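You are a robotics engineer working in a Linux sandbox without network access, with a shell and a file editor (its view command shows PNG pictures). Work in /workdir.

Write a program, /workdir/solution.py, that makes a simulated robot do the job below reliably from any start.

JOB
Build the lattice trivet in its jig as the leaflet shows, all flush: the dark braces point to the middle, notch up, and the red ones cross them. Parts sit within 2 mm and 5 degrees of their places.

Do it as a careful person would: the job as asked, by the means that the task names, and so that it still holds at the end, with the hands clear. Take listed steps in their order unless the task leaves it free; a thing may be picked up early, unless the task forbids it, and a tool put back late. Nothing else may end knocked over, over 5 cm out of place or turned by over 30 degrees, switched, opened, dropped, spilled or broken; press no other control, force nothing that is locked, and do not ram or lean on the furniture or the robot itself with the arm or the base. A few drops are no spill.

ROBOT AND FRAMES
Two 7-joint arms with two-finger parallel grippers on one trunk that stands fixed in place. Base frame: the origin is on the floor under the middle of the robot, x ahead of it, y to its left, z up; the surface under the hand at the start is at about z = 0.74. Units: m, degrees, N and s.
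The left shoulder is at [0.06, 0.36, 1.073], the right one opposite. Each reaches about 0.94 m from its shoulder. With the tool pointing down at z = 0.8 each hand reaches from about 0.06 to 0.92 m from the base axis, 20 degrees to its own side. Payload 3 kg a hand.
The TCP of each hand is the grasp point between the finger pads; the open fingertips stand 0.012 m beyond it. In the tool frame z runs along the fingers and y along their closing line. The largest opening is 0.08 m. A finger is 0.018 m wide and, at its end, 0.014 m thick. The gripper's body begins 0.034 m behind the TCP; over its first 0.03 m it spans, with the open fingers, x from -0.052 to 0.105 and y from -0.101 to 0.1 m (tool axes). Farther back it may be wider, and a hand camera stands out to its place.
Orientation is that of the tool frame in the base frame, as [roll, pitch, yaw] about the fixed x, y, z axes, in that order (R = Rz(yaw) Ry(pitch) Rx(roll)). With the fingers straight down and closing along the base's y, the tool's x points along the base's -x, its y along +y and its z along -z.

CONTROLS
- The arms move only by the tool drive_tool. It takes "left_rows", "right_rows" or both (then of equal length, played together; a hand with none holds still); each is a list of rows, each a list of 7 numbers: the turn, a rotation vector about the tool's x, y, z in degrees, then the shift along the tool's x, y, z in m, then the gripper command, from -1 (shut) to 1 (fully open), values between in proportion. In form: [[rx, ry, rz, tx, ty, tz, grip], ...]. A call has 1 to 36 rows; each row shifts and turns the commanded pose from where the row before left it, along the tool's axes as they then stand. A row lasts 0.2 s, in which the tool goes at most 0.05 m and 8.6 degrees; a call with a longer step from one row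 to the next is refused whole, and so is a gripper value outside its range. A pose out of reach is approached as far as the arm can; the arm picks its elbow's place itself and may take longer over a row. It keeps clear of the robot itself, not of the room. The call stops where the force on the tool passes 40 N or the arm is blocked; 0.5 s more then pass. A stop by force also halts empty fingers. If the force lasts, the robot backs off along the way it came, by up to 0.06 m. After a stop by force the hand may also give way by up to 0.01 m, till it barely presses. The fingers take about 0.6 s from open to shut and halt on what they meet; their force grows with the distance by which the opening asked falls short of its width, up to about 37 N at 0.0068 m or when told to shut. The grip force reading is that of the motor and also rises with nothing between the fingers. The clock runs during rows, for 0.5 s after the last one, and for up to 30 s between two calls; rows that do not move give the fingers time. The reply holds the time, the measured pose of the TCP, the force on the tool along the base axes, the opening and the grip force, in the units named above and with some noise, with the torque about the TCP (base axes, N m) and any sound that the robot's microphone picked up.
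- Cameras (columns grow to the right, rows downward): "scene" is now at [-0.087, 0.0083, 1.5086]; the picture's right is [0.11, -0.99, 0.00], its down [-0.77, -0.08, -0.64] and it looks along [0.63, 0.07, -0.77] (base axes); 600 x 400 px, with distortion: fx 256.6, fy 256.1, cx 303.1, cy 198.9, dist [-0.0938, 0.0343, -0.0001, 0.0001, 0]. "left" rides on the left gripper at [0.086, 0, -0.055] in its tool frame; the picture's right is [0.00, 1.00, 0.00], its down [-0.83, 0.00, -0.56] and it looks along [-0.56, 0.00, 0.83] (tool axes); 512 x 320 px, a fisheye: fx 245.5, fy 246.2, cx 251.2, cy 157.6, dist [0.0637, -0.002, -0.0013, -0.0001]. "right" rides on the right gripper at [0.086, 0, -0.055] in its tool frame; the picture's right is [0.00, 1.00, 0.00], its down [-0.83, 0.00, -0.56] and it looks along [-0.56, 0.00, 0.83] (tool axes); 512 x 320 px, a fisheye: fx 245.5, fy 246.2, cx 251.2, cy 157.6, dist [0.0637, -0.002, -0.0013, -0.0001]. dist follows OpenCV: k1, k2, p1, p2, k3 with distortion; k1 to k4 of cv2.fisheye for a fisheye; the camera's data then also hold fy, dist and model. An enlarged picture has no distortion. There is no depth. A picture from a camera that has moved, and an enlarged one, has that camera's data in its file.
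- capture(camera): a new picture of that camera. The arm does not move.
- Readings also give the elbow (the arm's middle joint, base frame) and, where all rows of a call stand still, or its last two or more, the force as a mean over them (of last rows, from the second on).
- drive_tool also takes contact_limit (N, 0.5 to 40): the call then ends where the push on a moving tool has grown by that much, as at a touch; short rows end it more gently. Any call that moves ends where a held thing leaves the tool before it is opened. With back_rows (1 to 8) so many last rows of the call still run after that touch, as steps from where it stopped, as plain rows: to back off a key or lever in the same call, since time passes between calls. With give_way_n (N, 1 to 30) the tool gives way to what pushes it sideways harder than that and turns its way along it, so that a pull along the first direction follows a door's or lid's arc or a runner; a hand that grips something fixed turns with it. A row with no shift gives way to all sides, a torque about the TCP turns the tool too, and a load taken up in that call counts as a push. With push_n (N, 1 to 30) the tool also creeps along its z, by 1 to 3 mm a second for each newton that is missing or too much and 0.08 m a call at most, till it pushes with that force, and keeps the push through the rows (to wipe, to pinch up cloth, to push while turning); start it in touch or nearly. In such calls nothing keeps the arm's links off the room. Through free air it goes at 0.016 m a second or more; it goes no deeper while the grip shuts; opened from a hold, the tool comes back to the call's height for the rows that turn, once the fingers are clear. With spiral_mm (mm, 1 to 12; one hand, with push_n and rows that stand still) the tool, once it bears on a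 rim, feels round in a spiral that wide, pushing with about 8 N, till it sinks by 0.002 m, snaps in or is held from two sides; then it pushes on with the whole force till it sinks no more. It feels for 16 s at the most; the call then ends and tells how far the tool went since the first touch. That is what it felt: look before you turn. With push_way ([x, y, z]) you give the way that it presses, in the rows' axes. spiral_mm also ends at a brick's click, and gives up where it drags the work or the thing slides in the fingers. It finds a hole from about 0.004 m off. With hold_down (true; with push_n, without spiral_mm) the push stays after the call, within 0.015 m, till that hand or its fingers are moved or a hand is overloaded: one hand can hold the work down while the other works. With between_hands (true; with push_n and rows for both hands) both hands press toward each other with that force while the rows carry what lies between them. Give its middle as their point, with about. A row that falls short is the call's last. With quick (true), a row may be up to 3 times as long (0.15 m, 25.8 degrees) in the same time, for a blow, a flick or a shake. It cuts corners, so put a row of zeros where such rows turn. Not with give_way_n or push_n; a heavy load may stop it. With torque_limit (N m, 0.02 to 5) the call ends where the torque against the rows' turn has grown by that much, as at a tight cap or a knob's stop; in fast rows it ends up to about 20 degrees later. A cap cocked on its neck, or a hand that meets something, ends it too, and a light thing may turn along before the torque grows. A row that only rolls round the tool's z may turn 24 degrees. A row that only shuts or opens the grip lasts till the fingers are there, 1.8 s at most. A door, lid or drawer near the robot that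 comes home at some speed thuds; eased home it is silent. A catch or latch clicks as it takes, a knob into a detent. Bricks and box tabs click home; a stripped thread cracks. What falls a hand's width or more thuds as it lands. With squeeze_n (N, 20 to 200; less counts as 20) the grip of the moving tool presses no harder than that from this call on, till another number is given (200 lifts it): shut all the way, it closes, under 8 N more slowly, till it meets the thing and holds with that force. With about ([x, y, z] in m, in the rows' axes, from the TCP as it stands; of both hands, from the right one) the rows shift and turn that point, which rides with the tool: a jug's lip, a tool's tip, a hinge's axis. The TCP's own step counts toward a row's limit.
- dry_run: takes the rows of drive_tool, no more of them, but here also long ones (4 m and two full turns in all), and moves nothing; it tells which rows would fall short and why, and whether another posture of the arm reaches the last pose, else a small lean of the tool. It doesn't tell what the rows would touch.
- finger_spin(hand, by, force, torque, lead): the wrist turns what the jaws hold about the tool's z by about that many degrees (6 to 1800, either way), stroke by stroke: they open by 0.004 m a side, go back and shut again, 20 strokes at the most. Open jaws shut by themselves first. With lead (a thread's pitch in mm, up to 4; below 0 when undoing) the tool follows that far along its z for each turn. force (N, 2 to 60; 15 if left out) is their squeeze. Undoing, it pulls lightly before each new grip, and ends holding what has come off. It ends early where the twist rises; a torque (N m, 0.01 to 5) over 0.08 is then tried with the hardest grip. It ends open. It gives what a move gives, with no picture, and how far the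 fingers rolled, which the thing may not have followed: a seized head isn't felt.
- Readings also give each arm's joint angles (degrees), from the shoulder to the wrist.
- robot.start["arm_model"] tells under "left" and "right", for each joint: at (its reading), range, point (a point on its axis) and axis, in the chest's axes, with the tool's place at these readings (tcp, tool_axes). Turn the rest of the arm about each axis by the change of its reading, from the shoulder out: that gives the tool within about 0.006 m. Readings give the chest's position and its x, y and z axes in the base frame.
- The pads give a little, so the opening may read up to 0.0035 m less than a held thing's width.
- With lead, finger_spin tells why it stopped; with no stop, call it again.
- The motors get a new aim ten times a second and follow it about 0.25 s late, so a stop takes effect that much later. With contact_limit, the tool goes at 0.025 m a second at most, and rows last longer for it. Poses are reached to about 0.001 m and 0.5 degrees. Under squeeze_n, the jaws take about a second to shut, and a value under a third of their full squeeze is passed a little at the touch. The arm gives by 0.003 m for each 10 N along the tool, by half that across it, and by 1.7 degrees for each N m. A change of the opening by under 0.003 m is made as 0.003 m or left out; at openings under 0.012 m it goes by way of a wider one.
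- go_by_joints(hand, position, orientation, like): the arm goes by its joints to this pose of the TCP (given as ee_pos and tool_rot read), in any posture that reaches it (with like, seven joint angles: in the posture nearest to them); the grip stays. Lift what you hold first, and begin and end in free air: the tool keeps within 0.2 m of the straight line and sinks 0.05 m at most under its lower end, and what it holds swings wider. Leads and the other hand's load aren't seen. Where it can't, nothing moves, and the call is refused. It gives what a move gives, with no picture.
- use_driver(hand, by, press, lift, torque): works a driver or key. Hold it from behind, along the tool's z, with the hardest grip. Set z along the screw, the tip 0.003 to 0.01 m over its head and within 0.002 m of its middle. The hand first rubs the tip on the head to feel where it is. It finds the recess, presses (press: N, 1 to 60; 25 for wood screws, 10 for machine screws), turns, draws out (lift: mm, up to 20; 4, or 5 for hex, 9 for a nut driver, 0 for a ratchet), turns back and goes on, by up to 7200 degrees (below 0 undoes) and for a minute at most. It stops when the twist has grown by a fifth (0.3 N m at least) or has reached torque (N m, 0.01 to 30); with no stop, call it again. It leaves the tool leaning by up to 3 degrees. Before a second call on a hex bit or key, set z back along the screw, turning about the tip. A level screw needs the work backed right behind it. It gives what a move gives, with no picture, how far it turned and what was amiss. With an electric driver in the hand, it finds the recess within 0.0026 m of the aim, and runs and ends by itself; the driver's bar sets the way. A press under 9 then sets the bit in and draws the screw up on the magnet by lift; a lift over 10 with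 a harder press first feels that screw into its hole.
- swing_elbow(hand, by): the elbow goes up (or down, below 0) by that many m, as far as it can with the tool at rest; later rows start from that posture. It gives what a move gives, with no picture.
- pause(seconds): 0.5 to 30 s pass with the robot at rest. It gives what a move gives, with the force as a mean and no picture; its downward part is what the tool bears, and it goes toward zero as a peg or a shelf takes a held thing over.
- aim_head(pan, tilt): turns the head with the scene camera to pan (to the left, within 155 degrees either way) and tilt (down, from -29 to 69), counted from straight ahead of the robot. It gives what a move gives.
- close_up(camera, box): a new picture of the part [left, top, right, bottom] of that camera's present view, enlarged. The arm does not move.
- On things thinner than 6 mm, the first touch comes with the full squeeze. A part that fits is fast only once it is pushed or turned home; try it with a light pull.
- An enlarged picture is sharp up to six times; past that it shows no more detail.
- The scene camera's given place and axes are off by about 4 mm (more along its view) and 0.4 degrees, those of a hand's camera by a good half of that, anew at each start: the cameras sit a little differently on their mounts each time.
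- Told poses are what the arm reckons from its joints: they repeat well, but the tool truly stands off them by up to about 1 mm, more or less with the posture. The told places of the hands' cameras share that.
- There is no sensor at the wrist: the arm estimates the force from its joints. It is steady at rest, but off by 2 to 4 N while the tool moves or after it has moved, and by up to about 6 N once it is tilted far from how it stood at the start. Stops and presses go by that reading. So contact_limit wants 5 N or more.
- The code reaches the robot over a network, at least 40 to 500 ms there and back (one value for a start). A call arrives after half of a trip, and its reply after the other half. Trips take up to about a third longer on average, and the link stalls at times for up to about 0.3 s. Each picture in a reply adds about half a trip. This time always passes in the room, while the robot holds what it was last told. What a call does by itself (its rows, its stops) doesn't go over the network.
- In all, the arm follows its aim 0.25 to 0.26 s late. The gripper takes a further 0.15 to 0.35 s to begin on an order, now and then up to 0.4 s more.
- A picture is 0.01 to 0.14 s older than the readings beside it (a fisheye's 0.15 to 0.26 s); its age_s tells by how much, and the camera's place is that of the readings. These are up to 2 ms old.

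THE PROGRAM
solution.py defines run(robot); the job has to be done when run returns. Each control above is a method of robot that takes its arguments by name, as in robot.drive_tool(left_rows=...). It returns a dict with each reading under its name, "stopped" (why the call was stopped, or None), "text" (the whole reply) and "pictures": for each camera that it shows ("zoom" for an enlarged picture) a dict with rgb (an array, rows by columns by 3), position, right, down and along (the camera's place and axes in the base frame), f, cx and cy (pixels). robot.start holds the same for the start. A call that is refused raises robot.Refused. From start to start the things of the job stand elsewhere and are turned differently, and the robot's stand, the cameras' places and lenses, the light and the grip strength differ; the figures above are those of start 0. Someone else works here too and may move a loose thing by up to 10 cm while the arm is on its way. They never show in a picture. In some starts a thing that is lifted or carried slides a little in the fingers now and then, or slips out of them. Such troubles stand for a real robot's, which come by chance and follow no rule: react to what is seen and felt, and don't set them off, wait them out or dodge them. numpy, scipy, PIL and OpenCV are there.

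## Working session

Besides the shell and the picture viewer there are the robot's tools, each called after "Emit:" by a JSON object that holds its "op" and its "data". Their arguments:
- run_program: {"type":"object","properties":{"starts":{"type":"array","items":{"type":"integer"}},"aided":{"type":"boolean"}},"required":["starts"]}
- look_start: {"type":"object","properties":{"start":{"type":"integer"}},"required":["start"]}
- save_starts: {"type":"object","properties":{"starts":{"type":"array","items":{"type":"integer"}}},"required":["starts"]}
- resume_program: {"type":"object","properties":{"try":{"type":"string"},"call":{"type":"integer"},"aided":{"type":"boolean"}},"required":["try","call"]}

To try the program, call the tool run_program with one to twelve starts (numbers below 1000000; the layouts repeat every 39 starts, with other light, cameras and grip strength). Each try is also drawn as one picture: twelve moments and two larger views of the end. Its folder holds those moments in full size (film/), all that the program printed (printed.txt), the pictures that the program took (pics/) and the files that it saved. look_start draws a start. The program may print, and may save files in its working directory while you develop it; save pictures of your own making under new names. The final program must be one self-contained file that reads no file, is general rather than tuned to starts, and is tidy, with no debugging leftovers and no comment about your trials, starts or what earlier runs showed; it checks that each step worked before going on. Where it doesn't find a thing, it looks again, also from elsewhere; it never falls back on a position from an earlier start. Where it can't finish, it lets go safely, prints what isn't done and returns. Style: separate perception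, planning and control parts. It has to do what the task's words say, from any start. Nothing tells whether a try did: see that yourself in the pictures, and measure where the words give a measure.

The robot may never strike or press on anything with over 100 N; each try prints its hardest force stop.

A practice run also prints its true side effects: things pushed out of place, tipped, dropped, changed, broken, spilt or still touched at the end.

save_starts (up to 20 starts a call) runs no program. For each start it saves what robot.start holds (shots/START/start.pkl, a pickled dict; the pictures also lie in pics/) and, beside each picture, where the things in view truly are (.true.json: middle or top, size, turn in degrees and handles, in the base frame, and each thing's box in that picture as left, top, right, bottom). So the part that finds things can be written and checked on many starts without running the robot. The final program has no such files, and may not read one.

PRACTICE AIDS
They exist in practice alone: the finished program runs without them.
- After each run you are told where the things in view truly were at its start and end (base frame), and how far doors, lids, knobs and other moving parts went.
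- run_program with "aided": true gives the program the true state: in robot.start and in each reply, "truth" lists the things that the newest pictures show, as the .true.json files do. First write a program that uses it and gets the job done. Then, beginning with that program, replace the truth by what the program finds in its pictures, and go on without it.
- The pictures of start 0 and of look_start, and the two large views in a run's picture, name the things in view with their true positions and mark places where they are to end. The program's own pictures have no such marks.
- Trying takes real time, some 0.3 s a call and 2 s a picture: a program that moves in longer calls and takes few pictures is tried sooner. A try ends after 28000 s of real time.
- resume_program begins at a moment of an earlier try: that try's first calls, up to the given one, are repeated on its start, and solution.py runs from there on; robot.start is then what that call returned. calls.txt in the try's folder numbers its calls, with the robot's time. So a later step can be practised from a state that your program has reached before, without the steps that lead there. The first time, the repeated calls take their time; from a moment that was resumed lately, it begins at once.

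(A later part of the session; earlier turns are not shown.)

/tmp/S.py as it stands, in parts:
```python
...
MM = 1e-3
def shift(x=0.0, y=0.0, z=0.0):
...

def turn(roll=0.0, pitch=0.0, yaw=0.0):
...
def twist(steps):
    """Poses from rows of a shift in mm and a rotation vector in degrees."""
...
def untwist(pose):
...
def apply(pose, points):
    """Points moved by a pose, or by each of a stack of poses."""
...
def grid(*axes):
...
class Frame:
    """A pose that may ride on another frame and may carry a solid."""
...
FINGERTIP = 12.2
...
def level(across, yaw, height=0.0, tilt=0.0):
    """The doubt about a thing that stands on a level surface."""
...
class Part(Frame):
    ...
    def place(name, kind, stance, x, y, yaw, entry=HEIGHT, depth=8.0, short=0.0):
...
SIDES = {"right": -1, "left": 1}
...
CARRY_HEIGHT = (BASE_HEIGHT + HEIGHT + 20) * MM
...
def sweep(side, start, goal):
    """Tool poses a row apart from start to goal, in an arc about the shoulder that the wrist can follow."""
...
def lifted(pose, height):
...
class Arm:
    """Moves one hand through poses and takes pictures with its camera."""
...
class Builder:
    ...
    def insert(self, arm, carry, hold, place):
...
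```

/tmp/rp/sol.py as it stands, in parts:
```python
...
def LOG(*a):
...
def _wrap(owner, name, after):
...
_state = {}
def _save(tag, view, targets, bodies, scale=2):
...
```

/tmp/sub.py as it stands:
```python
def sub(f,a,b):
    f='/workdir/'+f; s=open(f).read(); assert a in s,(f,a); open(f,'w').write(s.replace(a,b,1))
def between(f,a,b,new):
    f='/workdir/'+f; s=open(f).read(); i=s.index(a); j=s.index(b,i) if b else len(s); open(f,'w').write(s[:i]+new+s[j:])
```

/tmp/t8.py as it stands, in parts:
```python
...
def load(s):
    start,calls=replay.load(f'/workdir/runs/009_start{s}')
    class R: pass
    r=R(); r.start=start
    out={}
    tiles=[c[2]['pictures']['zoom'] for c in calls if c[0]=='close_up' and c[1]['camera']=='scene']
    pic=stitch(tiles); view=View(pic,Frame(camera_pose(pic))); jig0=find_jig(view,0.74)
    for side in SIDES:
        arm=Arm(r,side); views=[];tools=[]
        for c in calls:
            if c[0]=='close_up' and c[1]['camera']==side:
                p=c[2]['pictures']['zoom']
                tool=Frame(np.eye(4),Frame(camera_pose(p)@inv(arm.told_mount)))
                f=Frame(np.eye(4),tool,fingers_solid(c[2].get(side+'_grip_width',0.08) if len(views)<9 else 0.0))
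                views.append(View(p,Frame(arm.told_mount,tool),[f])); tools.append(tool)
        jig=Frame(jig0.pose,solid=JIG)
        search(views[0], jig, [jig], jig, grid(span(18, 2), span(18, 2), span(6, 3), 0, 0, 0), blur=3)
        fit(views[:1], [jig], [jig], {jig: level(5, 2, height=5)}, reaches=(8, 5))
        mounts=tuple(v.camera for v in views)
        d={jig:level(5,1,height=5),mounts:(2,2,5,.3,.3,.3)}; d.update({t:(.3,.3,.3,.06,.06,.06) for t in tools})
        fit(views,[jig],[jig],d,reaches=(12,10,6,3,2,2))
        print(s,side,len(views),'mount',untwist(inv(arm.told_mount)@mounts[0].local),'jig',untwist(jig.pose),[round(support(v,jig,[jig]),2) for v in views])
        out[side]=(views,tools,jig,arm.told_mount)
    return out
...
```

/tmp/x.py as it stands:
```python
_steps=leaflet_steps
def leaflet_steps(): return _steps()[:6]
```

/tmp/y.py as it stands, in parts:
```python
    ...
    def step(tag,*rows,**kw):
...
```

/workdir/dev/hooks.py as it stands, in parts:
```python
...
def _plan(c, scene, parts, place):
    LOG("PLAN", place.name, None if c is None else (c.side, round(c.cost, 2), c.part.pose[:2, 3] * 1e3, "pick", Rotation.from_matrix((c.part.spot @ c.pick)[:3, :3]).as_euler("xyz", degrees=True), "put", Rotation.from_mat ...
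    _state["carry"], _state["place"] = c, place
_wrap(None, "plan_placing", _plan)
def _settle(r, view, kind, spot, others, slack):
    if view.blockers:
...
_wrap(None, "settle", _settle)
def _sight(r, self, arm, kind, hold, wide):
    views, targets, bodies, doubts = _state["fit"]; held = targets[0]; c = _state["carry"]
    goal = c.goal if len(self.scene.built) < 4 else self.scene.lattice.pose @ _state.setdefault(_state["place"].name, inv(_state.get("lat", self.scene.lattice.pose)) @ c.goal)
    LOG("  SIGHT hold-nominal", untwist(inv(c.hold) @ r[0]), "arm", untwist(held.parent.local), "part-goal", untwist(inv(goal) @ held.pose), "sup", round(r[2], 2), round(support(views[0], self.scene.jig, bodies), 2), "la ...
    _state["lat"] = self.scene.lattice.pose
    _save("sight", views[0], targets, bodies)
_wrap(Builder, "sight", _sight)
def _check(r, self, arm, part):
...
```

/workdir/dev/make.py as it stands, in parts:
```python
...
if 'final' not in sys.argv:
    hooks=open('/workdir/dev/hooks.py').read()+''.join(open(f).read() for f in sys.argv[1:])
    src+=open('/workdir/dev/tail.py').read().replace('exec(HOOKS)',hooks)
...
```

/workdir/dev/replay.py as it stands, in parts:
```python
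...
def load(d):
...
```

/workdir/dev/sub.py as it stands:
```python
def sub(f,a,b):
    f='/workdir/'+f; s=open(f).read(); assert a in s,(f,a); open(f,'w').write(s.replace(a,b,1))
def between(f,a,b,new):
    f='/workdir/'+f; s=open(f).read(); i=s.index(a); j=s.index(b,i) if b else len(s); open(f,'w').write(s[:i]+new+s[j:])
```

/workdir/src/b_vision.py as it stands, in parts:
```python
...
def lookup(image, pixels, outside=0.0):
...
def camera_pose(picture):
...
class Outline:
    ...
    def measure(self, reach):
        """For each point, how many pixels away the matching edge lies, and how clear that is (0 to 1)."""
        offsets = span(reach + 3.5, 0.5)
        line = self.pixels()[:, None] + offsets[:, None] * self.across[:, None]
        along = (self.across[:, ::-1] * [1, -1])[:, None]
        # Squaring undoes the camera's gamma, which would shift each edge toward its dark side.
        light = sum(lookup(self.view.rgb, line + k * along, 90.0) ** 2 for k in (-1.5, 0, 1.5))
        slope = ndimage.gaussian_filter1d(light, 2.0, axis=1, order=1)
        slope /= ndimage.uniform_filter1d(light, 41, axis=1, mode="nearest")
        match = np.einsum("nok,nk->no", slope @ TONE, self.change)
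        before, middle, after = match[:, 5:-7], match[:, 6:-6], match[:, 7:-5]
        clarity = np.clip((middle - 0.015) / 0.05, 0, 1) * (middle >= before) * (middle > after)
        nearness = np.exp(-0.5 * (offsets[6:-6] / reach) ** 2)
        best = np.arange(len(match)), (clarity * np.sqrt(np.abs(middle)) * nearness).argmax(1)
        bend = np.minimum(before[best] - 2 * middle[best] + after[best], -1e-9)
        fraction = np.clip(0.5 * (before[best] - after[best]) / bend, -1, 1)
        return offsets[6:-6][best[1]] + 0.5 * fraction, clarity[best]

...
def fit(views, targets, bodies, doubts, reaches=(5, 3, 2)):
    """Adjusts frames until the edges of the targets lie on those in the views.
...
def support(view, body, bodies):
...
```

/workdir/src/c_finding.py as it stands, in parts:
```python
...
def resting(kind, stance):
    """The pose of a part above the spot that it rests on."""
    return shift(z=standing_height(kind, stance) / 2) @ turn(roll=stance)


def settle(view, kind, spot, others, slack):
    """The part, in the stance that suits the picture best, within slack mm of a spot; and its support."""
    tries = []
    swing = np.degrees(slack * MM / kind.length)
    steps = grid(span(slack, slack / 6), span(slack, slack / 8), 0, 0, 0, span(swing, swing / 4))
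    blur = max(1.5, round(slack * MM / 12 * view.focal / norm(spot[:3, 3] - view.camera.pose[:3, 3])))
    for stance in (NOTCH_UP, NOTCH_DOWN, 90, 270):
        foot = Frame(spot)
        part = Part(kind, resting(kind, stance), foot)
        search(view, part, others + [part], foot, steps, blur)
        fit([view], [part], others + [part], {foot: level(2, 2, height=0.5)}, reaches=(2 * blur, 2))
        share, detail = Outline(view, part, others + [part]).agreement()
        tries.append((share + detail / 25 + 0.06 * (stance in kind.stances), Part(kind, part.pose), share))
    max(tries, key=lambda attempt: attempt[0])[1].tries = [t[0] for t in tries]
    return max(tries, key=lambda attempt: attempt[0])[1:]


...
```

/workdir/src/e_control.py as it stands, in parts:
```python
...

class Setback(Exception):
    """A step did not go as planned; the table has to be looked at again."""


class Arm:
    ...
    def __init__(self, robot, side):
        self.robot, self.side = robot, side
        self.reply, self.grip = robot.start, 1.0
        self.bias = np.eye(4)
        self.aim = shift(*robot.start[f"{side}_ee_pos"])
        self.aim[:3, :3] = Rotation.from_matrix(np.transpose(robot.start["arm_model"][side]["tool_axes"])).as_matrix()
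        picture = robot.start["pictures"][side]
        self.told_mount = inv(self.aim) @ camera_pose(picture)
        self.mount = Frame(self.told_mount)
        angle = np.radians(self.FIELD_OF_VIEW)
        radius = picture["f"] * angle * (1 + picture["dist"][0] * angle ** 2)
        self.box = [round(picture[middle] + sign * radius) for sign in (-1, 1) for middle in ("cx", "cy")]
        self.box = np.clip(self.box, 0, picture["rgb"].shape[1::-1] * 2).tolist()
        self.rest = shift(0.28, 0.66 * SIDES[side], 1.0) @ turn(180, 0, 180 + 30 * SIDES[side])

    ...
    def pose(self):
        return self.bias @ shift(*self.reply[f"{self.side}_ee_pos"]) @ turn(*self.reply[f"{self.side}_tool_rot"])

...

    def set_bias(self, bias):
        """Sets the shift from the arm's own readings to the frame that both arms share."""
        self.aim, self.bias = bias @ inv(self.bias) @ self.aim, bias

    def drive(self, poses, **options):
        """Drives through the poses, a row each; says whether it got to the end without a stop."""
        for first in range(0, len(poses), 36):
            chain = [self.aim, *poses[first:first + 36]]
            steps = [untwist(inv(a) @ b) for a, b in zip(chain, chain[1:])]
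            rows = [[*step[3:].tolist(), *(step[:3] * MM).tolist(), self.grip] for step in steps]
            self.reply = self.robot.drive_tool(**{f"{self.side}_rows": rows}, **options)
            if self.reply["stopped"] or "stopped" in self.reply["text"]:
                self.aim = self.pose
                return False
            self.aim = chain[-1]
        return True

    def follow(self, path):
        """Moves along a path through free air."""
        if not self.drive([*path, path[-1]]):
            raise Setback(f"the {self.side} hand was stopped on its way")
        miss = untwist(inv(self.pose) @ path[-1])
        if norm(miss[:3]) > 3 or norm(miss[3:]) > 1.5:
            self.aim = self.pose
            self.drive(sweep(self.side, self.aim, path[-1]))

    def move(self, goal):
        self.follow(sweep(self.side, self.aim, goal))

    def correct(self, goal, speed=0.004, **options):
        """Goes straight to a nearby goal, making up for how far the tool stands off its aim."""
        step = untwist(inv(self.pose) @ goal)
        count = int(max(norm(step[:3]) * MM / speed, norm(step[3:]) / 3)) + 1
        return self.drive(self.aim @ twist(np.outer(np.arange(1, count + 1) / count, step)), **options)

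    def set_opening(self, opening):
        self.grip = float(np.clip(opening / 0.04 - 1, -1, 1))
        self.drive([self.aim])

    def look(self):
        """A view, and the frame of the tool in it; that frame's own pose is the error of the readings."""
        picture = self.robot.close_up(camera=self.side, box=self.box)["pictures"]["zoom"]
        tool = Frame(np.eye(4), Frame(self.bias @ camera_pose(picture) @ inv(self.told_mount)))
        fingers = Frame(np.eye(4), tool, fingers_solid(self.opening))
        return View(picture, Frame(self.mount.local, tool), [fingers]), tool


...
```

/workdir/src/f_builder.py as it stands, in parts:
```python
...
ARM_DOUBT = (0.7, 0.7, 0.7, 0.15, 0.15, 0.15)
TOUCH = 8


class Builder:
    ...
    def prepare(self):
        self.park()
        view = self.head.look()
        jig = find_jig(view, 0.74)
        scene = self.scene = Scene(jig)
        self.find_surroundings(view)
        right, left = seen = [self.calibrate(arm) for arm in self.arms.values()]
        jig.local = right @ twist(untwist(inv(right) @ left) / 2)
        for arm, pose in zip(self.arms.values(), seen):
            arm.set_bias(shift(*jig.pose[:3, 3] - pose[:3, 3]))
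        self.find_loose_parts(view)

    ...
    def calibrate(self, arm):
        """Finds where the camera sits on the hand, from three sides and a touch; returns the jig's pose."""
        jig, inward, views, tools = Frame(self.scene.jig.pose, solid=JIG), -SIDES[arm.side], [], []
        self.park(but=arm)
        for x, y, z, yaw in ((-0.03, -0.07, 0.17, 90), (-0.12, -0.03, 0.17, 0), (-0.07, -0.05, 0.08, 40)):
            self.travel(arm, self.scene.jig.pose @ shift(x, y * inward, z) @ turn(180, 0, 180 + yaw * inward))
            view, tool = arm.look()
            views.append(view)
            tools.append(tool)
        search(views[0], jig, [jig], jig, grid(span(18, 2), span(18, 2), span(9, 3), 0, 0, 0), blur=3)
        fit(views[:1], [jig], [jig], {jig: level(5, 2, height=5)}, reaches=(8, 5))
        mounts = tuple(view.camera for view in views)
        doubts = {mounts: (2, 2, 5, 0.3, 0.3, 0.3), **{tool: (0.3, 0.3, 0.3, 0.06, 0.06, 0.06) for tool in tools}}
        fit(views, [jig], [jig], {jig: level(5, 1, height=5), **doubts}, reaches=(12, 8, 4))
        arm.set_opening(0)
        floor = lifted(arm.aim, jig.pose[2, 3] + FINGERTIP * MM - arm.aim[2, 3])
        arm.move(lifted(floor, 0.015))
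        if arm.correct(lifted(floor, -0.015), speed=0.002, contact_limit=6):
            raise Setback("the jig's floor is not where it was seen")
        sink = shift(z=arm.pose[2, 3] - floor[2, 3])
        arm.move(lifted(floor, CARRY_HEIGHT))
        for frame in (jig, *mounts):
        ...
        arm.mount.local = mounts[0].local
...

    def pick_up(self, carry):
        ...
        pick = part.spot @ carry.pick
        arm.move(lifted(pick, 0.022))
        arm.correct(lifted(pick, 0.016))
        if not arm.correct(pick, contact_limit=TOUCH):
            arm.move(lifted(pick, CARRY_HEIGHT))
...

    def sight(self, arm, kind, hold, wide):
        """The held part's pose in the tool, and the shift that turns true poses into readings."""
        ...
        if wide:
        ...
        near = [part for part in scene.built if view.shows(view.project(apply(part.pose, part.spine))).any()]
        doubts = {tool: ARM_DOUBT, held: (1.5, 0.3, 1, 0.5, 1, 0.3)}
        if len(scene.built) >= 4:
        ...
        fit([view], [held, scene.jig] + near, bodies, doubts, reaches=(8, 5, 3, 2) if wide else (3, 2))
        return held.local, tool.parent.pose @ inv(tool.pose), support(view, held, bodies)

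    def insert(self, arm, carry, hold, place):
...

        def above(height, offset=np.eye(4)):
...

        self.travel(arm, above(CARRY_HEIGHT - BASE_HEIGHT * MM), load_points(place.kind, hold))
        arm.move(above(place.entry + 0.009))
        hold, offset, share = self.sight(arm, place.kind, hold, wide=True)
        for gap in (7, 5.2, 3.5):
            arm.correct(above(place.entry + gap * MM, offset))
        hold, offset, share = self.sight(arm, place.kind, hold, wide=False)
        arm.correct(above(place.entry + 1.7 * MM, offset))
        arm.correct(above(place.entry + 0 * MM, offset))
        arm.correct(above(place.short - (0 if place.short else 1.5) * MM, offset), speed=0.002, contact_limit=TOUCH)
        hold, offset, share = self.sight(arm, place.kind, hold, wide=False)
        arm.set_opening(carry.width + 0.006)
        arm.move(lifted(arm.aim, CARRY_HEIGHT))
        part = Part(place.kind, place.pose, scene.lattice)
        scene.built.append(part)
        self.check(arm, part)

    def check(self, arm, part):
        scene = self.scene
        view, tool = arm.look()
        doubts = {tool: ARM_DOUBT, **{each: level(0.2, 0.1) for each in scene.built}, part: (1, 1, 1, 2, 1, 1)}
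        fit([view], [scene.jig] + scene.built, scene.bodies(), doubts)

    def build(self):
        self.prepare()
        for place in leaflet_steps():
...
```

```bash
cd /workdir; python3 - <<'EOF'
exec(open('/workdir/dev/sub.py').read())
sub('src/b_vision.py','''        # Squaring undoes the camera's gamma, which would shift each edge toward its dark side.
        light = sum(lookup(self.view.rgb, line + k * along, 90.0) ** 2 for k in (-1.5, 0, 1.5))
        slope = ndimage.gaussian_filter1d(light, 2.0, axis=1, order=1)
''','''        # The power undoes most of the camera's gamma, which would shift each edge toward its dark side.
        light = sum(lookup(self.view.rgb, line + k * along, 90.0) ** 1.5 for k in (-1.5, 0, 1.5))
        slope = ndimage.gaussian_filter1d(light, 2.0, axis=1, order=1) * 2 / 1.5
''')
sub('src/c_finding.py','0.06 * (stance in','0.12 * (stance in')
between('src/e_control.py','    def drive(self','    def set_opening','''    def drive(self, poses, **options):
        """Drives through the poses, a row each; says whether it got to the end without a stop."""
        for first in range(0, len(poses), 36):
            chain = [self.aim, *poses[first:first + 36]]
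            steps = [untwist(inv(a) @ b) for a, b in zip(chain, chain[1:])]
            rows = [[*step[3:].tolist(), *(step[:3] * MM).tolist(), self.grip] for step in steps]
            self.reply = self.robot.drive_tool(**{f"{self.side}_rows": rows}, **options)
            if self.reply["stopped"] or "stopped" in self.reply["text"]:
                self.aim = self.pose
                nearest = min(chain, key=lambda pose: norm(untwist(inv(pose) @ self.aim)))
                self.catch_up(nearest)
                return False
            self.aim = chain[-1]
        return True

    def catch_up(self, aim):
        """Takes the tool's place as its aim; its turn too, unless that is as near to aim as the arm gets."""
        pose = self.pose
        if norm(untwist(inv(aim) @ pose)[3:]) < 1:
            pose[:3, :3] = aim[:3, :3]
        self.aim = pose

    def follow(self, path):
        """Moves along a path through free air."""
        if not self.drive([*path, path[-1]]):
            raise Setback(f"the {self.side} hand was stopped on its way")
        miss = untwist(inv(self.pose) @ path[-1])
        if norm(miss[:3]) > 2 or norm(miss[3:]) > 1:
            self.catch_up(self.aim)
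            self.drive(sweep(self.side, self.aim, path[-1]))

    def move(self, goal):
        self.follow(sweep(self.side, self.aim, goal))

    def land(self, goal):
        """Brings the tool exactly to a nearby goal. The arm rounds off small steps, so each try is a hop."""
        for _ in range(6):
            miss = untwist(inv(self.pose) @ goal)
            off = np.abs(miss) > (0.25, 0.25, 1, 0.4, 0.2, 0.12)
            if not off.any():
                return
            aim = self.aim @ twist(miss * off)
            run_up = lifted(aim @ twist(-np.sign(miss) * off * (2.5, 2.5, 0, 1.2, 1.2, 1.2)), 0.005)
            if not self.drive([*sweep(self.side, self.aim, run_up), aim]):
                raise Setback(f"the {self.side} hand met something")

    def lower(self, depth, force=TOUCH):
        """Goes straight down; says whether it met something before it was that much deeper."""
        count = int(depth / 0.003) + 1
        return not self.drive([lifted(self.aim, -depth * (k + 1) / count) for k in range(count)], contact_limit=force)

    def wiggle(self, reach, swing, force):
        """Presses down while it weaves reach mm to all sides and swing degrees about the upright."""
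        beats = np.sin(np.outer(np.arange(1, 36), 2 * np.pi / np.array([7, 5, np.inf, np.inf, np.inf, 35 / 6])))
        steps = beats * (reach, reach, 0, 0, 0, swing) * np.minimum(np.arange(1, 36) / 10 + 0.4, 1)[:, None]
        self.drive(self.aim @ twist(steps), push_n=force, push_way=(-self.aim[2, :3]).tolist())
        self.catch_up(self.aim)

''')
sub('src/e_control.py','class Setback(','TOUCH = 7\n\n\nclass Setback(')
sub('src/f_builder.py','TOUCH = 8\n','')
sub('src/f_builder.py','if arm.correct(lifted(floor, -0.015), speed=0.002, contact_limit=6):','if not arm.lower(0.03):')
sub('src/f_builder.py','''        arm.move(lifted(pick, 0.022))
        arm.correct(lifted(pick, 0.016))
        if not arm.correct(pick, contact_limit=TOUCH):''','''        arm.land(lifted(pick, 0.014))
        if arm.lower(arm.pose[2, 3] - pick[2, 3]):''')
between('src/f_builder.py','        arm.move(above(place.entry + 0.009))','        arm.set_opening(carry.width + 0.006)','''        hold, offset, share = self.sight(arm, place.kind, hold, wide=True)
        for attempt in range(3):
            arm.land(above(place.entry + 3 * MM, offset))
            hold, offset, share = self.sight(arm, place.kind, hold, wide=False)
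            arm.land(above(place.entry + 3 * MM, offset))
            home = above(place.short, offset)
            LOG("  LANDED", untwist(inv(home) @ arm.pose))
            arm.lower(arm.pose[2, 3] - home[2, 3] + (0 if place.short else 3 * MM))
            LOG("  LOWERED", untwist(inv(home) @ arm.pose))
            hold, offset, share = self.sight(arm, place.kind, hold, wide=False)
            for reach in (1, 1.6, 0):
                ends = apply(inv(above(place.short, offset) @ hold) @ arm.pose @ hold, grid((-place.kind.length / 2, place.kind.length / 2), 0, 0))
                LOG("  ENDS", ends[:, 2] * 1e3)
                if np.abs(ends[:, 2]).max() < 1.2 * MM or not reach:
                    break
                arm.wiggle(reach, reach * 0.7, 7)
                hold, offset, share = self.sight(arm, place.kind, hold, wide=False)
            if np.abs(ends[:, 2]).max() < 1.2 * MM:
                break
            arm.move(above(place.entry + 8 * MM, offset))
            hold, offset, share = self.sight(arm, place.kind, hold, wide=True)
''')
EOF
echo '_steps=leaflet_steps
def leaflet_steps(): return _steps()[:14]' > /tmp/x.py; python3 dev/make.py /tmp/x.py
cat > dev/show.sh <<'EOF'
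d=${2:-$(ls -d /workdir/runs/*|tail -1)}; echo $d; sed -n '/^PLAN/,$p' $d/dev.txt | grep -v close_up | grep -E "${1:-.}" | sed 's/np.float64//g; s/array//g; s/  */ /g; s/\[ /[/g' | cut -c1-${W:-200}
EOF
```

```text
1167 lines
```

Emit:
{"op": "run_program", "data": {"starts": [18]}}

```text
start 18: the program ran to its end; ended at 1041 s after 582 calls; force stops 1, the hardest at 44 N; side effects: trivet dark3 is still touched; picture: runs/014_start18/film.png
truly, at the start (base frame, m): 
truly, at the end (base frame, m): lattice bar middle [0.727, 0.083, 0.767], turned -90.0 degrees; lattice bar middle [0.622, 0.182, 0.78], turned 1.0 degrees; dark brace middle [0.705, -0.159, 0.748], turned -86.0 degrees; red brace middle [0.558, 0.46, 0.748], turned 3.0 degrees; lattice bar middle [0.594, 0.085, 0.76], turned -90.0 degrees; lattice bar middle [0.617, 0.001, 0.777], turned -1.0 degrees; dark brace middle [0.691, 0.153, 0.76], turned -134.0 degrees; red brace middle [0.588, 0.428, 0.748], turned -2.0 degrees; lattice bar middle [0.656, 0.085, 0.76], turned 90.0 degrees; lattice bar middle [0.625, 0.117, 0.771], turned -1.0 degrees; dark brace middle [0.738, -0.176, 0.748], turned -93.0 degrees; red brace middle [0.798, 0.441, 0.748], turned -21.0 degrees; lattice bar middle [0.532, 0.088, 0.764], turned -90.0 degrees; lattice bar middle [0.625, 0.054, 0.771], turned -1.0 degrees; dark brace middle [0.692, 0.027, 0.791], turned -45.0 degrees; red brace middle [0.68, 0.468, 0.748], turned 1.0 degrees
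^^^^^^^^^^
  File "solution.py", line 1033, in insert
    arm.land(above(place.entry + 3 * MM, offset))
    ~~~~~~~~^^^^^^^^^^^^^^^^^^^^^^^^^^^^^^^^^^^^^
  File "solution.py", line 850, in land
    raise Setback(f"the {self.side} hand met something")
<run_path>.Setback: the right hand met something
```

```bash
cd /workdir; W=150 bash dev/show.sh 'PLAN|LANDED|LOWERED|ENDS|CHECK|Error|Setback' | head -100
```

```text
/workdir/runs/014_start18
PLAN lower bar 1 ('right', (0.27), ([449.8 , -185.15]), 'pick', ([-180. , 0. , -90.06]), 'put', ([-180. , 0. , -89.89]), (0.024))
 LANDED [-0.11 0.17 -9.54 0.03 -0.18 0.04]
 LOWERED [-0.21 0.06 -7.25 0.03 -0.08 0.04]
 ENDS [7.27 7.09]
 ENDS [0.79 2.36]
 ENDS [0.73 0.12]
 CHECK [-0.32 -0.3 0.39 -0.13 0.17 -0.09] 0.98
PLAN lower bar 2 ('right', (0.29), ([518.73, -189.06]), 'pick', ([180. , 0. , -87.52]), 'put', ([-180. , 0. , -89.89]), (0.024))
 LANDED [-0.21 -0.22 -10.63 -0.14 -0.03 0.05]
 LOWERED [-0.21 0.28 -7.23 -0.14 -0.03 0.05]
 ENDS [7.34 8.04]
 ENDS [0.05 0.39]
 CHECK [0.07 0.12 0.45 -0.11 0.14 -0. ] 0.98
PLAN lower bar 3 ('right', (0.32), ([598.07, -206.75]), 'pick', ([180. , 0. , -77.31]), 'put', ([-180. , 0. , -89.89]), (0.024))
 LANDED [-0.24 -0.26 -9.17 -0.18 0.05 -0.02]
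 LOWERED [-0.43 -0.05 -7.47 -0.18 0.05 -0.02]
 ENDS [7.5 7.49]
 ENDS [0.47 3.91]
 ENDS [0.27 0.48]
 CHECK [-0.44 -0.03 0.55 -0.12 0.17 0.09] 0.97
PLAN lower bar 4 ('right', (0.35), ([665.72, -181.93]), 'pick', ([-180. , 0. , -90.19]), 'put', ([-180. , 0. , -89.89]), (0.024))
 LANDED [-0.42 0.18 -10.11 -0.37 -0.01 0.05]
 LOWERED [-0.37 0.21 -7.31 -0.37 -0.01 0.05]
 ENDS [7.5 7.14]
 ENDS [6.57 4.69]
 ENDS [1.17 1.46]
 LANDED [-0.54 -0.04 -9.95 0.28 -0.02 0.02]
 LOWERED [0.02 -0.15 -7.59 0.27 -0.02 -0.08]
 ENDS [7.8 7.4]
 ENDS [0.68 -0. ]
 CHECK [-0.81 0.48 0.43 0.03 0.15 -0.01] 0.96
PLAN upper bar 1 ('left', (0.31), ([589.83, 382.14]), 'pick', ([180. , 0. , 7.67]), 'put', ([180. , 0. , 0.11]), (0.024))
 LANDED [-0.22 0.13 -19.86 -0.06 0.07 0.02]
 LOWERED [0.32 0.33 -17.97 -0.06 0.07 0.02]
 ENDS [-18.11 -17.5 ]
 ENDS [-1.93 -0.86]
 ENDS [-1.46 -0.7 ]
 LANDED [0.1 0.1 -19.85 -0.03 -0.11 -0.13]
 LOWERED [0.08 1.22 -14.66 -0.13 0.29 -0.33]
 ENDS [-13.95 -15.06]
 ENDS [-10.55 -15.63]
 ENDS [-9.71 -15.08]
 LANDED [-1.57 0.2 -19.88 -0.09 -0.15 0.05]
 LOWERED [-1.29 1.22 -14.49 -0.19 0.05 -0.05]
 ENDS [-14.23 -14.92]
 ENDS [-10.91 -14.8 ]
 ENDS [-9.07 -15.38]
 CHECK [1.26 0.21 -0.81 -0.07 -0.85 -0.79] 0.53
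PLAN upper bar 2 ('left', (0.33), ([624.73, 333.9 ]), 'pick', ([180. , 0. , 2.68]), 'put', ([180. , 0. , 0.76]), (0.024))
 LANDED [-0.12 0.64 -20.56 -0.16 -0.04 -0.03]
 LOWERED [0.27 0.53 -16.97 -0.16 -0.34 -0.03]
 ENDS [-20.66 -15.64]
 ENDS [-20.47 -15.37]
 ENDS [-20.08 -15.54]
 LANDED [-0.22 0.15 -20.18 -0.04 0.2 -0.07]
 LOWERED [-0.01 0.04 -17.48 -0.14 -0.1 -0.08]
 ENDS [-20.05 -16.35]
 ENDS [-20.5 -15.85]
 ENDS [-20.9 -15.85]
 LANDED [0.49 -0.2 -19.15 0.21 0.07 -0.05]
 LOWERED [0.46 0.19 -17.25 0.21 -0.23 -0.05]
 ENDS [-19.95 -15.98]
 ENDS [-19.94 -15.74]
 ENDS [-19.48 -15.64]
 CHECK [0.98 0.56 -0.05 0.58 -1.28 -0.8 ] 0.43
PLAN upper bar 3 ('left', (1.75), ([638.49, 288.36]), 'pick', ([180. , 0. , 2.57]), 'put', ([180. , 0. , 0.68]), (0.018000000000000002))
 LANDED [-0.3 -0.05 -19.53 0.09 0. -0.07]
 LOWERED [0.52 0.57 -16.64 0.09 -0.3 0.03]
 ENDS [-20.03 -16.16]
 ENDS [-19.96 -15.93]
 ENDS [-10.89 -16.72]
 LANDED [-1.48 -0.17 -19.15 -0.2 -0.09 -0.13]
 LOWERED [-0.47 0.43 -16.63 -0.3 0.21 -0.13]
 ENDS [-14.91 -17.07]
 ENDS [-11.05 -16.88]
 ENDS [-6.38 -17.15]
 LANDED [-2.15 0.16 -19.45 -0.1 0.07 0.23]
 LOWERED [-1.17 0.24 -18.06 -0.1 0.07 0.23]
 ENDS [-20.06 -17.76]
 ENDS [-20.66 -16.83]
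 ENDS [-20.83 -16.25]
 CHECK [1.18 -0.02 -0.88 -0.15 -0.49 -0.49] 0.45
PLAN upper bar 4 ('left', (1.67), ([639.69, 256.94]), 'pick', ([180. , 0. , 0.41]), 'put', ([180. , 0. , -0.05]), (0.024))
 LANDED [-0.51 -0.26 -19.72 -0.1 0.04 0. ]
 LOWERED [0.13 -0.06 -18.64 -0. 0.14 0. ]
 ENDS [-19.77 -19.11]
 ENDS [-13.26 -16.54]
 ENDS [-11.46 -15.46]
 LANDED [-2.27 -0.01 -19.68 -0.04 -0.28 -0.11]
 LOWERED [-1.3 0.6 -17.35 -0.02 -0.08 0.09]
 ENDS [-18.16 -18.1 ]
 ENDS [-14.91 -15.68]
 ENDS [-12.86 -14.16]
 LANDED [-1.87 0.06 -19.83 -0.11 0.2 0.19]
 LOWERED [-1.01 -0.14 -17.8 -0.12 -0.2 0.09]
 ENDS [-18.79 -17.1 ]
 ENDS [-16.58 -17.13]
 ENDS [-14.15 -17.05]
 CHECK [0.41 -1.34 -0.28 0.41 -0.26 -0.09] 0.43
```

```bash
cd /workdir; W=170 bash dev/show.sh 'PLAN|SIGHT|LOWERED|stopped|n=35' | sed 's/hold-nominal/h/; s/stopped in.*/STOP/' | head -56
```

```text
/workdir/runs/014_start18
PLAN lower bar 1 ('right', (0.27), ([449.8 , -185.15]), 'pick', ([-180. , 0. , -90.06]), 'put', ([-180. , 0. , -89.89]), (0.024))
 SIGHT h [0.54 -0.78 0.09 -0.13 -0.18 0.07] arm [-0.36 -0.21 -0.19 -0.01 -0.02 -0.01] part-goal [1.68 0.47 38.57 -0.15 -0.15 0.31] sup 0.93 0.93 lat [0. 0. 0.]
 SIGHT h [0.11 -0.85 0.27 -0.24 0.01 0.05] arm [-0.16 -0.37 -0.17 -0.01 0.01 -0.02] part-goal [-1.01 1.16 10.14 -0.06 0.28 -0.03] sup 0.8 0.92 lat [0. 0. 0.]
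 #58 t=119.9 r n=5 [716.6 22.5 780.3] [179.8, 0.1, -90.0] F [0.0, 1.2, 0.6] w 0.007 STOP
 LOWERED [-0.21 0.06 -7.25 0.03 -0.08 0.04]
 SIGHT h [-0.07 -0.9 0.25 -0.26 0.18 0.02] arm [-0.26 -0.3 0.01 0.04 -0.03 0. ] part-goal [-0.42 0.98 7.57 -0.12 0.11 -0.07] sup 0.82 0.92 lat [0. 0. 0.]
 #60 t=128.3 r n=35 [717.9 22.8 773.7] [179.8, -0.1, -89.8] F [-1.2, 1.3, 5.8] w 0.007 
 SIGHT h [-0.09 -1.07 1.27 -0.38 -0.52 -0.1 ] arm [-0.13 -0.3 -0.24 0.06 0.02 0.01] part-goal [-0.28 0.07 1.42 -0.24 -0.28 -0.02] sup 0.86 0.92 lat [0. 0. 0.]
 #62 t=136.6 r n=35 [718.2 22.6 772.8] [179.9, 0.5, -89.9] F [-0.2, 0.5, 6.7] w 0.007 
 SIGHT h [-0.38 -1. 0.23 -0.75 0.67 0.01] arm [-0.11 -0.5 -0.33 0.06 -0.02 -0.02] part-goal [-0.44 -0.58 0.5 -0.74 0.22 -0.04] sup 0.8 0.92 lat [0. 0. 0.]
PLAN lower bar 2 ('right', (0.29), ([518.73, -189.06]), 'pick', ([180. , 0. , -87.52]), 'put', ([-180. , 0. , -89.89]), (0.024))
 SIGHT h [-1.52 0.91 0.74 -0.17 0.1 -0.06] arm [-0.38 -0.47 -0.34 -0.07 -0.01 -0.06] part-goal [-0.56 -0.66 37.17 0.18 0.03 0.28] sup 0.93 0.91 lat [0. 0. 0.]
 SIGHT h [-1.03 0.89 0.92 0.12 -0.08 0.01] arm [-0.18 -0.21 -0.12 -0.06 -0.02 -0.05] part-goal [1.87 -1.57 9.78 0.4 -0.29 0.06] sup 0.81 0.92 lat [0. 0. 0.]
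 #90 t=173.1 r n=5 [654.5 21.4 779.6] [179.8, 0.1, -90.0] F [-0.6, 0.4, 1.1] w 0.007 STOP
 LOWERED [-0.21 0.28 -7.23 -0.14 -0.03 0.05]
 SIGHT h [-0.51 0.93 1.06 0.41 -0.34 0.04] arm [-0.12 -0.39 -0.36 -0.02 -0.06 -0.04] part-goal [1.02 -1.15 7.62 0.19 -0.3 -0.01] sup 0.8 0.91 lat [0. 0. 0.]
 #92 t=181.6 r n=35 [655.9 21.8 772.6] [-180.0, 0.4, -89.8] F [0.1, 0.2, 6.3] w 0.007 
 SIGHT h [-0.91 0.99 0.53 0.31 -0.51 -0.05] arm [-0.01 -0.54 -0.12 0.02 -0.03 -0.05] part-goal [0.21 0.13 0.41 0.36 -0.13 0.07] sup 0.81 0.89 lat [0. 0. 0.]
PLAN lower bar 3 ('right', (0.32), ([598.07, -206.75]), 'pick', ([180. , 0. , -77.31]), 'put', ([-180. , 0. , -89.89]), (0.024))
 SIGHT h [-0.91 0.79 -0.19 -0.26 0.02 0.04] arm [-0.17 -0.36 -0.23 -0.15 -0.01 -0.07] part-goal [-1.27 -0.55 38.02 -0.06 0.3 0.45] sup 0.92 0.91 lat [0. 0. 0.]
 SIGHT h [-0.58 0.81 -0.07 -0.31 -0.09 0.03] arm [-0.13 -0.66 -0.34 -0.17 -0.04 -0.11] part-goal [1.04 -0.78 10.09 -0.12 -0.09 0.02] sup 0.8 0.9 lat [0. 0. 0.]
 #116 t=213.1 r n=5 [592.3 22. 780.6] [-179.7, 0.0, -90.0] F [-0.7, -0.6, 1.8] w 0.007 STOP
 LOWERED [-0.43 -0.05 -7.47 -0.18 0.05 -0.02]
 SIGHT h [-0.49 0.76 0.01 -0.66 -0.06 0.03] arm [0.15 -0.44 -0.31 -0.15 -0.06 -0.09] part-goal [0.37 -1.46 7.46 -0.47 -0. 0.01] sup 0.79 0.9 lat [0. 0. 0.]
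 #118 t=221.6 r n=35 [593.3 21.9 775.8] [-179.5, 0.1, -90.0] F [3.3, 2.2, 1.4] w 0.007 
 SIGHT h [-0.16 0.8 -0.6 -0.17 -0.99 0.08] arm [0. -0.41 -0.36 -0.11 -0.01 -0.08] part-goal [1.02 -0.46 2.06 0.23 -0.94 0.02] sup 0.87 0.89 lat [0. 0. 0.]
 #120 t=230.0 r n=35 [594. 22.2 773. ] [-179.6, 0.1, -89.9] F [1.7, 2.3, 5.0] w 0.007 
 SIGHT h [-0.32 0.85 0.37 0.08 -0.16 0.05] arm [0.15 -0.23 -0.39 -0.1 -0.01 -0.06] part-goal [0.31 0.13 0.44 0.41 -0.12 0.1 ] sup 0.82 0.89 lat [0. 0. 0.]
PLAN lower bar 4 ('right', (0.35), ([665.72, -181.93]), 'pick', ([-180. , 0. , -90.19]), 'put', ([-180. , 0. , -89.89]), (0.024))
 SIGHT h [1.1 -0.8 -3.7 0.12 2.86 0.04] arm [0.11 -0.21 -0.4 -0.12 0.05 -0.07] part-goal [-0.64 -0.03 34.62 0.13 2.84 0.15] sup 0.91 0.92 lat [0. 0. 0.]
 SIGHT h [1.32 -0.79 -3.78 0.33 2.9 0.03] arm [-0.16 -0.41 -0.56 -0.15 0.09 -0.04] part-goal [-0.41 1.15 9.95 0.29 0. 0.03] sup 0.73 0.89 lat [0. 0. 0.]
 #144 t=261.5 r n=5 [530.3 20. 780.8] [-179.9, 3.0, -90.0] F [1.2, -0.6, 0.8] w 0.007 STOP
 LOWERED [-0.37 0.21 -7.31 -0.37 -0.01 0.05]
 SIGHT h [0.79 -0.82 -3.62 0.25 3.04 0.04] arm [0.02 -0.18 -0.39 -0.08 0.05 -0.06] part-goal [-1.43 1.64 7.39 0.17 0.12 0.04] sup 0.78 0.9 lat [0. 0. 0.]
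 #146 t=269.9 r n=35 [531.8 20.9 779. ] [-179.6, 3.0, -89.8] F [0.5, -0.2, 5.8] w 0.007 
 SIGHT h [-1.63 -1.1 -3.52 0.3 3.44 -0.16] arm [0.03 -0.15 -0.51 -0.08 0.04 -0.05] part-goal [-3.21 0.14 5.56 -0.08 0.56 -0.03] sup 0.63 0.89 lat [0. 0. 0.]
 #148 t=278.3 r n=35 [531.9 21. 773.4] [-179.6, 3.3, -89.8] F [0.6, 1.8, 6.1] w 0.007 
 SIGHT h [-3.08 -0.93 -2.4 0.2 3.15 -0.03] arm [-0.04 -0.31 -0.47 -0.05 0.08 -0.06] part-goal [-4.44 0.04 1.21 -0.13 0.02 0.11] sup 0.69 0.9 lat [0. 0. 0.]
 SIGHT h [0.35 -0.93 -3.88 -0.19 3.75 -0.02] arm [0.03 -0.32 -0.31 -0.08 0.04 -0.06] part-goal [2.65 1.06 13.34 -0.34 0.64 -0.05] sup 0.89 0.92 lat [0. 0. 0.]
 SIGHT h [0.39 -0.93 -3.89 -0.37 3.76 0.01] arm [0.03 -0.4 -0.44 -0.09 0.02 -0.07] part-goal [-1.07 0.94 9.99 -0.33 0.02 0. ] sup 0.77 0.88 lat [0. 0. 0.]
 #158 t=288.3 r n=5 [530.8 20.4 780.4] [-180.0, 3.8, -89.9] F [-0.1, 0.0, 0.4] w 0.007 STOP
 LOWERED [0.02 -0.15 -7.59 0.27 -0.02 -0.08]
 SIGHT h [0.36 -0.88 -3.95 -0.12 3.87 0.03] arm [0.2 -0.3 -0.54 -0.1 0.04 -0.05] part-goal [-1.32 1.18 7.51 -0.06 0.18 0.05] sup 0.79 0.9 lat [0. 0. 0.]
 #160 t=296.8 r n=35 [531.7 20.6 773.1] [180.0, 3.7, -89.8] F [2.1, 2.0, 4.8] w 0.007 
 SIGHT h [0.23 -1.15 -3.57 -0.63 3.8 -0.11] arm [0.21 -0.12 -0.35 -0.08 0.07 -0.07] part-goal [-1.27 0.36 0.52 -0.58 0.24 0.08] sup 0.79 0.91 lat [0. 0. 0.]
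PLAN upper bar 1 ('left', (0.31), ([589.83, 382.14]), 'pick', ([180. , 0. , 7.67]), 'put', ([180. , 0. , 0.11]), (0.024))
 SIGHT h [-1.18 0.51 -0.18 0.44 0.76 -0.14] arm [0.08 -0.4 -0.24 -0.16 -0.07 -0.04] part-goal [-2.22 -0.85 -36.44 -0.04 0.56 0.21] sup 0.75 0.85 lat [0.57 0.69
 SIGHT h [-1.6 0.28 1.11 0.27 1.27 0.09] arm [0.14 -0.65 -0.46 -0.13 -0. -0.06] part-goal [1.28 -1.4 -19.05 -0.1 0.46 0.04] sup 0.91 0.86 lat [0.65 0.92 0.08]
 #195 t=354.4 l n=8 [690.8 55.7 790.5] [179.8, 1.2, 0.2] F [0.4, 0.1, 0.9] w 0.007 STOP
 LOWERED [0.32 0.33 -17.97 -0.06 0.07 0.02]
 SIGHT h [-1.76 0.37 1.29 0.23 1.06 0.01] arm [-0.06 -0.21 -0.54 -0.12 -0.01 -0.07] part-goal [1.68 -0.82 -17.5 -0.08 -0.08 -0.11] sup 0.91 0.86 lat [0.82 0.83
 #197 t=363.0 l n=35 [689.4 55.1 773.7] [179.6, 1.3, 0.2] F [-5.6, -0.9, 8.7] w 0.007 
 SIGHT h [-1.72 0.27 0.98 0.23 1.1 0.08] arm [0.13 -0.53 -0.45 -0.1 -0.07 -0.07] part-goal [-0.25 -0.06 -0.91 -0.25 -0.14 -0.02] sup 0.91 0.85 lat [1.3 1.3 0.1
 #199 t=371.6 l n=35 [689.7 55.1 773.6] [179.8, 1.1, 0.3] F [-3.8, -2.8, 6.6] w 0.007 
 SIGHT h [-2.3 0.2 0.96 0.23 0.96 0.16] arm [0.09 -0.56 -0.45 -0.11 -0.05 -0.05] part-goal [-0.42 -0.14 -0.65 -0.1 -0.12 0.02] sup 0.91 0.84 lat [1.33 1.38 0.0
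```

```bash
cd /workdir; cat > /tmp/t12.py <<'EOF'
import sys; sys.path.insert(0,'/workdir/dev')
from lib import *
import replay
np.set_printoptions(precision=2)
start,calls=replay.load('runs/014_start18')
class R: pass
r=R(); r.start=start
A={s:Arm(r,s) for s in SIDES}
for s in SIDES: print(s,untwist(A[s].told_mount),start[s+'_tool_rot'],untwist(A[s].aim))
k=0
for n,(name,kw,rep) in enumerate(calls,1):
    if name=='drive_tool': last=rep
    if name=='close_up' and kw['camera']!='scene' and n<200:
        s=kw['camera']; p=rep['pictures']['zoom']; T=camera_pose(p)@inv(A[s].told_mount)
        P=shift(*last[s+'_ee_pos'])@turn(*last[s+'_tool_rot'])
        k+=1
        if k%3==0: print(n,s,untwist(inv(P)@T),'keys' if k>3 else list(rep.keys()))
EOF
python3 /tmp/t12.py
```

```text
right [ 85.99  -1.09 -53.91 -26.84 -26.84  87.04] [-180.0, 0.0, 180.0] [ 646.1  -153.2  1079.4     0.    179.99    0.02]
left [ 85.2    0.72 -53.49 -26.85 -26.86  87.03] [-179.9, 0.0, -179.9] [ 498.    326.6  1051.1     0.18 -179.99    0.09]
17 right [ 0.3   0.58 -0.28  0.03 -0.03  0.01] ['stopped', 'text', '1.18 times; it has an f, cx and cy of its own', 'pictures']
29 left [ 0.19  0.2   0.24  0.    0.03 -0.06] keys
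51 right [ 0.56  1.27 -0.29  0.03  0.07 -0.02] keys
63 right [ 0.3   1.32 -0.14  0.03  0.07  0.06] keys
77 right [0.98 1.3  0.13 0.02 0.08 0.  ] keys
93 right [ 0.57  1.33 -0.24  0.02  0.04  0.02] keys
108 right [ 1.06  1.04 -0.19  0.06  0.04 -0.05] keys
119 right [0.77 1.27 0.05 0.01 0.06 0.03] keys
127 right [ 0.78  1.06 -0.3   0.01  0.06 -0.03] keys
145 right [ 0.73  1.11 -0.15  0.06  0.03 -0.05] keys
152 right [ 0.46  1.33 -0.23  0.02  0.05 -0.03] keys
161 right [ 0.54  1.24 -0.29  0.03  0.06 -0.04] keys
181 left [ 1.17 -1.6   0.08 -0.03  0.07 -0.01] keys
198 left [ 1.23 -1.49  0.3   0.01  0.13 -0.04] keys
```

```bash
cd /workdir; python3 - <<'EOF'
s=open('/tmp/t8.py').read()
s=s.replace("""        for c in calls:
""","""        for c in calls:
            if c[0]=='drive_tool': arm.reply=c[2]
""").replace("Frame(camera_pose(p)@inv(arm.told_mount))","Frame(arm.pose)").replace(",[round(support(v,jig,[jig]),2) for v in views]","")
open('/tmp/t8.py','w').write(s)
EOF
python3 /tmp/t8.py >/dev/null; python3 /tmp/t9.py | tail -8
```

```text
rms 0.21039771253535536 before 0.28711776140369766
{'inner': (0.16, 0.06), 'slotend': (0.11, 0.06), 'outer': (-0.03, 0.07), 'RL': (-0.14, 0.07), 'BX': (-0.21, 0.07), 'BY': (-0.02, 0.07), 'RH': (-0.1, 0.01), 'BH': (1.41, 0.09), 'slot/2': (0.02, 0.0), 'pitch*1.5': (0.02, 0.05), 'bias': (-0.21, 0.08)}
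18 r jig [624.78  85.19 751.76   0.05] mount [-0.32 -1.44  4.73  0.08  0.12  0.14] f%,k%,bias [ 0.   -0.    0.02] tool sd [0.17 0.14 0.14 0.04 0.03 0.03]
18 l jig [624.92  85.43 751.43   0.09] mount [-1.49 -0.2  -1.21  0.08 -0.06  0.1 ] f%,k%,bias [-0.   -0.    0.01] tool sd [0.18 0.09 0.11 0.03 0.03 0.03]
2 r jig [624.45  35.42 751.48   0.26] mount [-0.46  0.24 -6.07 -0.06  0.22 -0.3 ] f%,k%,bias [ 0.   -0.    0.06] tool sd [0.18 0.26 0.12 0.03 0.04 0.03]
2 l jig [624.68  34.99 752.37  -0.05] mount [ 2.33 -1.09  3.39 -0.24  0.21  0.06] f%,k%,bias [-0.   -0.   -0.15] tool sd [0.22 0.26 0.19 0.06 0.04 0.04]
6 r jig [625.21  35.34 752.12   0.11] mount [-1.88  1.65  0.52  0.06  0.01  0.31] f%,k%,bias [0.   0.   0.01] tool sd [0.16 0.21 0.14 0.06 0.1  0.05]
6 l jig [624.16  34.53 751.21  -0.18] mount [ 0.44  1.99 -3.24 -0.09 -0.06 -0.11] f%,k%,bias [ 0.   -0.    0.01] tool sd [0.11 0.1  0.16 0.05 0.06 0.03]
```

```bash
cd /workdir; python3 - <<'EOF'
exec(open('/workdir/dev/sub.py').read())
sub('src/e_control.py','''        self.bias = np.eye(4)
''','')
sub('src/e_control.py','return self.bias @ shift(','return shift(')
between('src/e_control.py','    def set_bias','    def drive(','')
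sub('src/e_control.py','Frame(self.bias @ camera_pose(picture) @ inv(self.told_mount)))','Frame(self.pose))')
sub('src/e_control.py','run_up), aim]):','run_up), aim, aim]):')
sub('src/f_builder.py','''        right, left = seen = [self.calibrate(arm) for arm in self.arms.values()]
''','''        right, left = (self.calibrate(arm) for arm in self.arms.values())
''')
sub('src/f_builder.py','''        for arm, pose in zip(self.arms.values(), seen):
            arm.set_bias(shift(*jig.pose[:3, 3] - pose[:3, 3]))
''','')
between('src/f_builder.py','        doubts = {tool: ARM_DOUBT, held:','        return held.local','''        scene.lattice.local = np.eye(4)
        for part in scene.built:
            part.local = part.place.pose
        doubts = {tool: ARM_DOUBT, held: (1.5, 0.3, 1, 0.5, 1, 0.3)}
        if len(scene.built) >= 4:
            doubts[scene.lattice] = level(0.4, 0.15)
        doubts.update({part: level(0.25, 0.1) for part in near})
        fit([view], [held, scene.jig] + near, bodies, doubts, reaches=(8, 5, 3, 2) if wide else (5, 3, 2))
''')
sub('src/f_builder.py','''        scene.built.append(part)
''','''        part.place = place
        scene.built.append(part)
''')
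between('src/f_builder.py','        for attempt in range(3):','        arm.set_opening(carry.width + 0.006)','''        for attempt in range(3):
            arm.land(above(place.entry + 3 * MM, offset))
            hold, offset, share = self.sight(arm, place.kind, hold, wide=False)
            arm.land(above(place.entry + 3 * MM, offset))
            home = above(place.short, offset)
            LOG("  LANDED", untwist(inv(home) @ arm.pose))
            arm.lower(arm.pose[2, 3] - home[2, 3] + (0 if place.short else 3 * MM))
            LOG("  LOWERED", untwist(inv(home) @ arm.pose))
            hold, offset, share = self.sight(arm, place.kind, hold, wide=False)
            for reach in (1, 1.6, 0):
                ends = apply(arm.pose @ hold, grid((-place.kind.length / 2, place.kind.length / 2), 0, 0))[:, 2] - (above(place.short, offset) @ hold)[2, 3]
                LOG("  ENDS", ends * 1e3)
                if ends.max() < 1.5 * MM or not reach:
                    break
                arm.wiggle(reach, reach * 0.7, 7)
                hold, offset, share = self.sight(arm, place.kind, hold, wide=False)
            if ends.min() < place.entry - place.short - 3 * MM:
                break
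            arm.move(above(place.entry + 8 * MM, offset))
            hold, offset, share = self.sight(arm, place.kind, hold, wide=True)
        if not place.short:
            arm.lower(0.008, 15)
            LOG("  PUSHED", untwist(inv(home) @ arm.pose))
''')
sub('src/f_builder.py','''        self.check(arm, part)
''','''        self.check(arm, part)
        if place.short:
            arm.set_opening(0)
            arm.move(above(0.016, offset))
            arm.lower(0.02, 15)
            LOG("  PRESSED", arm.pose[2, 3] * 1e3 - FINGERTIP - scene.jig.pose[2, 3] * 1e3)
            arm.move(lifted(arm.aim, CARRY_HEIGHT))
            arm.set_opening(0.03)
            self.check(arm, part)
''')
between('dev/hooks.py','def _sight(','_wrap(Builder, "sight"','''def _sight(r, self, arm, kind, hold, wide):
    views, targets, bodies, doubts = _state["fit"]; held = targets[0]; c = _state["carry"]
    goal = self.scene.lattice.pose @ _state["seat"]
    LOG("  SIGHT h", untwist(inv(c.hold) @ r[0]), "arm", untwist(held.parent.local)[[0, 1, 2, 5]], "part-goal", untwist(inv(goal) @ held.pose), "sup", round(r[2], 2), round(support(views[0], self.scene.jig, bodies), 2), "lat", untwist(self.scene.lattice.local)[[0, 1, 5]])
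    _save("sight", views[0], targets, bodies)
''')
sub('dev/hooks.py','''    _state["carry"], _state["place"] = c, place
''','''    _state["carry"], _state["place"] = c, place
    if c: _state["seat"] = inv(scene.lattice.pose) @ c.goal
''')
EOF
python3 dev/make.py /tmp/x.py
```

```text
1175 lines
```

Emit:
{"op": "run_program", "data": {"starts": [18]}}

```text
start 18: the program ran to its end; ended at 772 s after 425 calls; force stops 0; side effects: none; picture: runs/015_start18/film.png
truly, at the start (base frame, m): 
truly, at the end (base frame, m): lattice bar middle [0.718, 0.086, 0.76], turned -90.0 degrees; lattice bar middle [0.625, 0.178, 0.761], turned 0.0 degrees; dark brace middle [0.563, 0.147, 0.76], turned -45.0 degrees; red brace middle [0.687, 0.024, 0.77], turned 45.0 degrees; lattice bar middle [0.594, 0.085, 0.76], turned -90.0 degrees; lattice bar middle [0.625, -0.008, 0.761], turned 0.0 degrees; dark brace middle [0.687, 0.147, 0.76], turned 46.0 degrees; red brace middle [0.588, 0.428, 0.748], turned -2.0 degrees; lattice bar middle [0.656, 0.085, 0.76], turned 90.0 degrees; lattice bar middle [0.625, 0.116, 0.761], turned 0.0 degrees; dark brace middle [0.563, 0.023, 0.76], turned 45.0 degrees; red brace middle [0.798, 0.441, 0.748], turned -21.0 degrees; lattice bar middle [0.532, 0.085, 0.76], turned -90.0 degrees; lattice bar middle [0.625, 0.054, 0.761], turned 0.0 degrees; dark brace middle [0.688, 0.024, 0.76], turned 135.0 degrees; red brace middle [0.687, 0.147, 0.76], turned 134.0 degrees
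```

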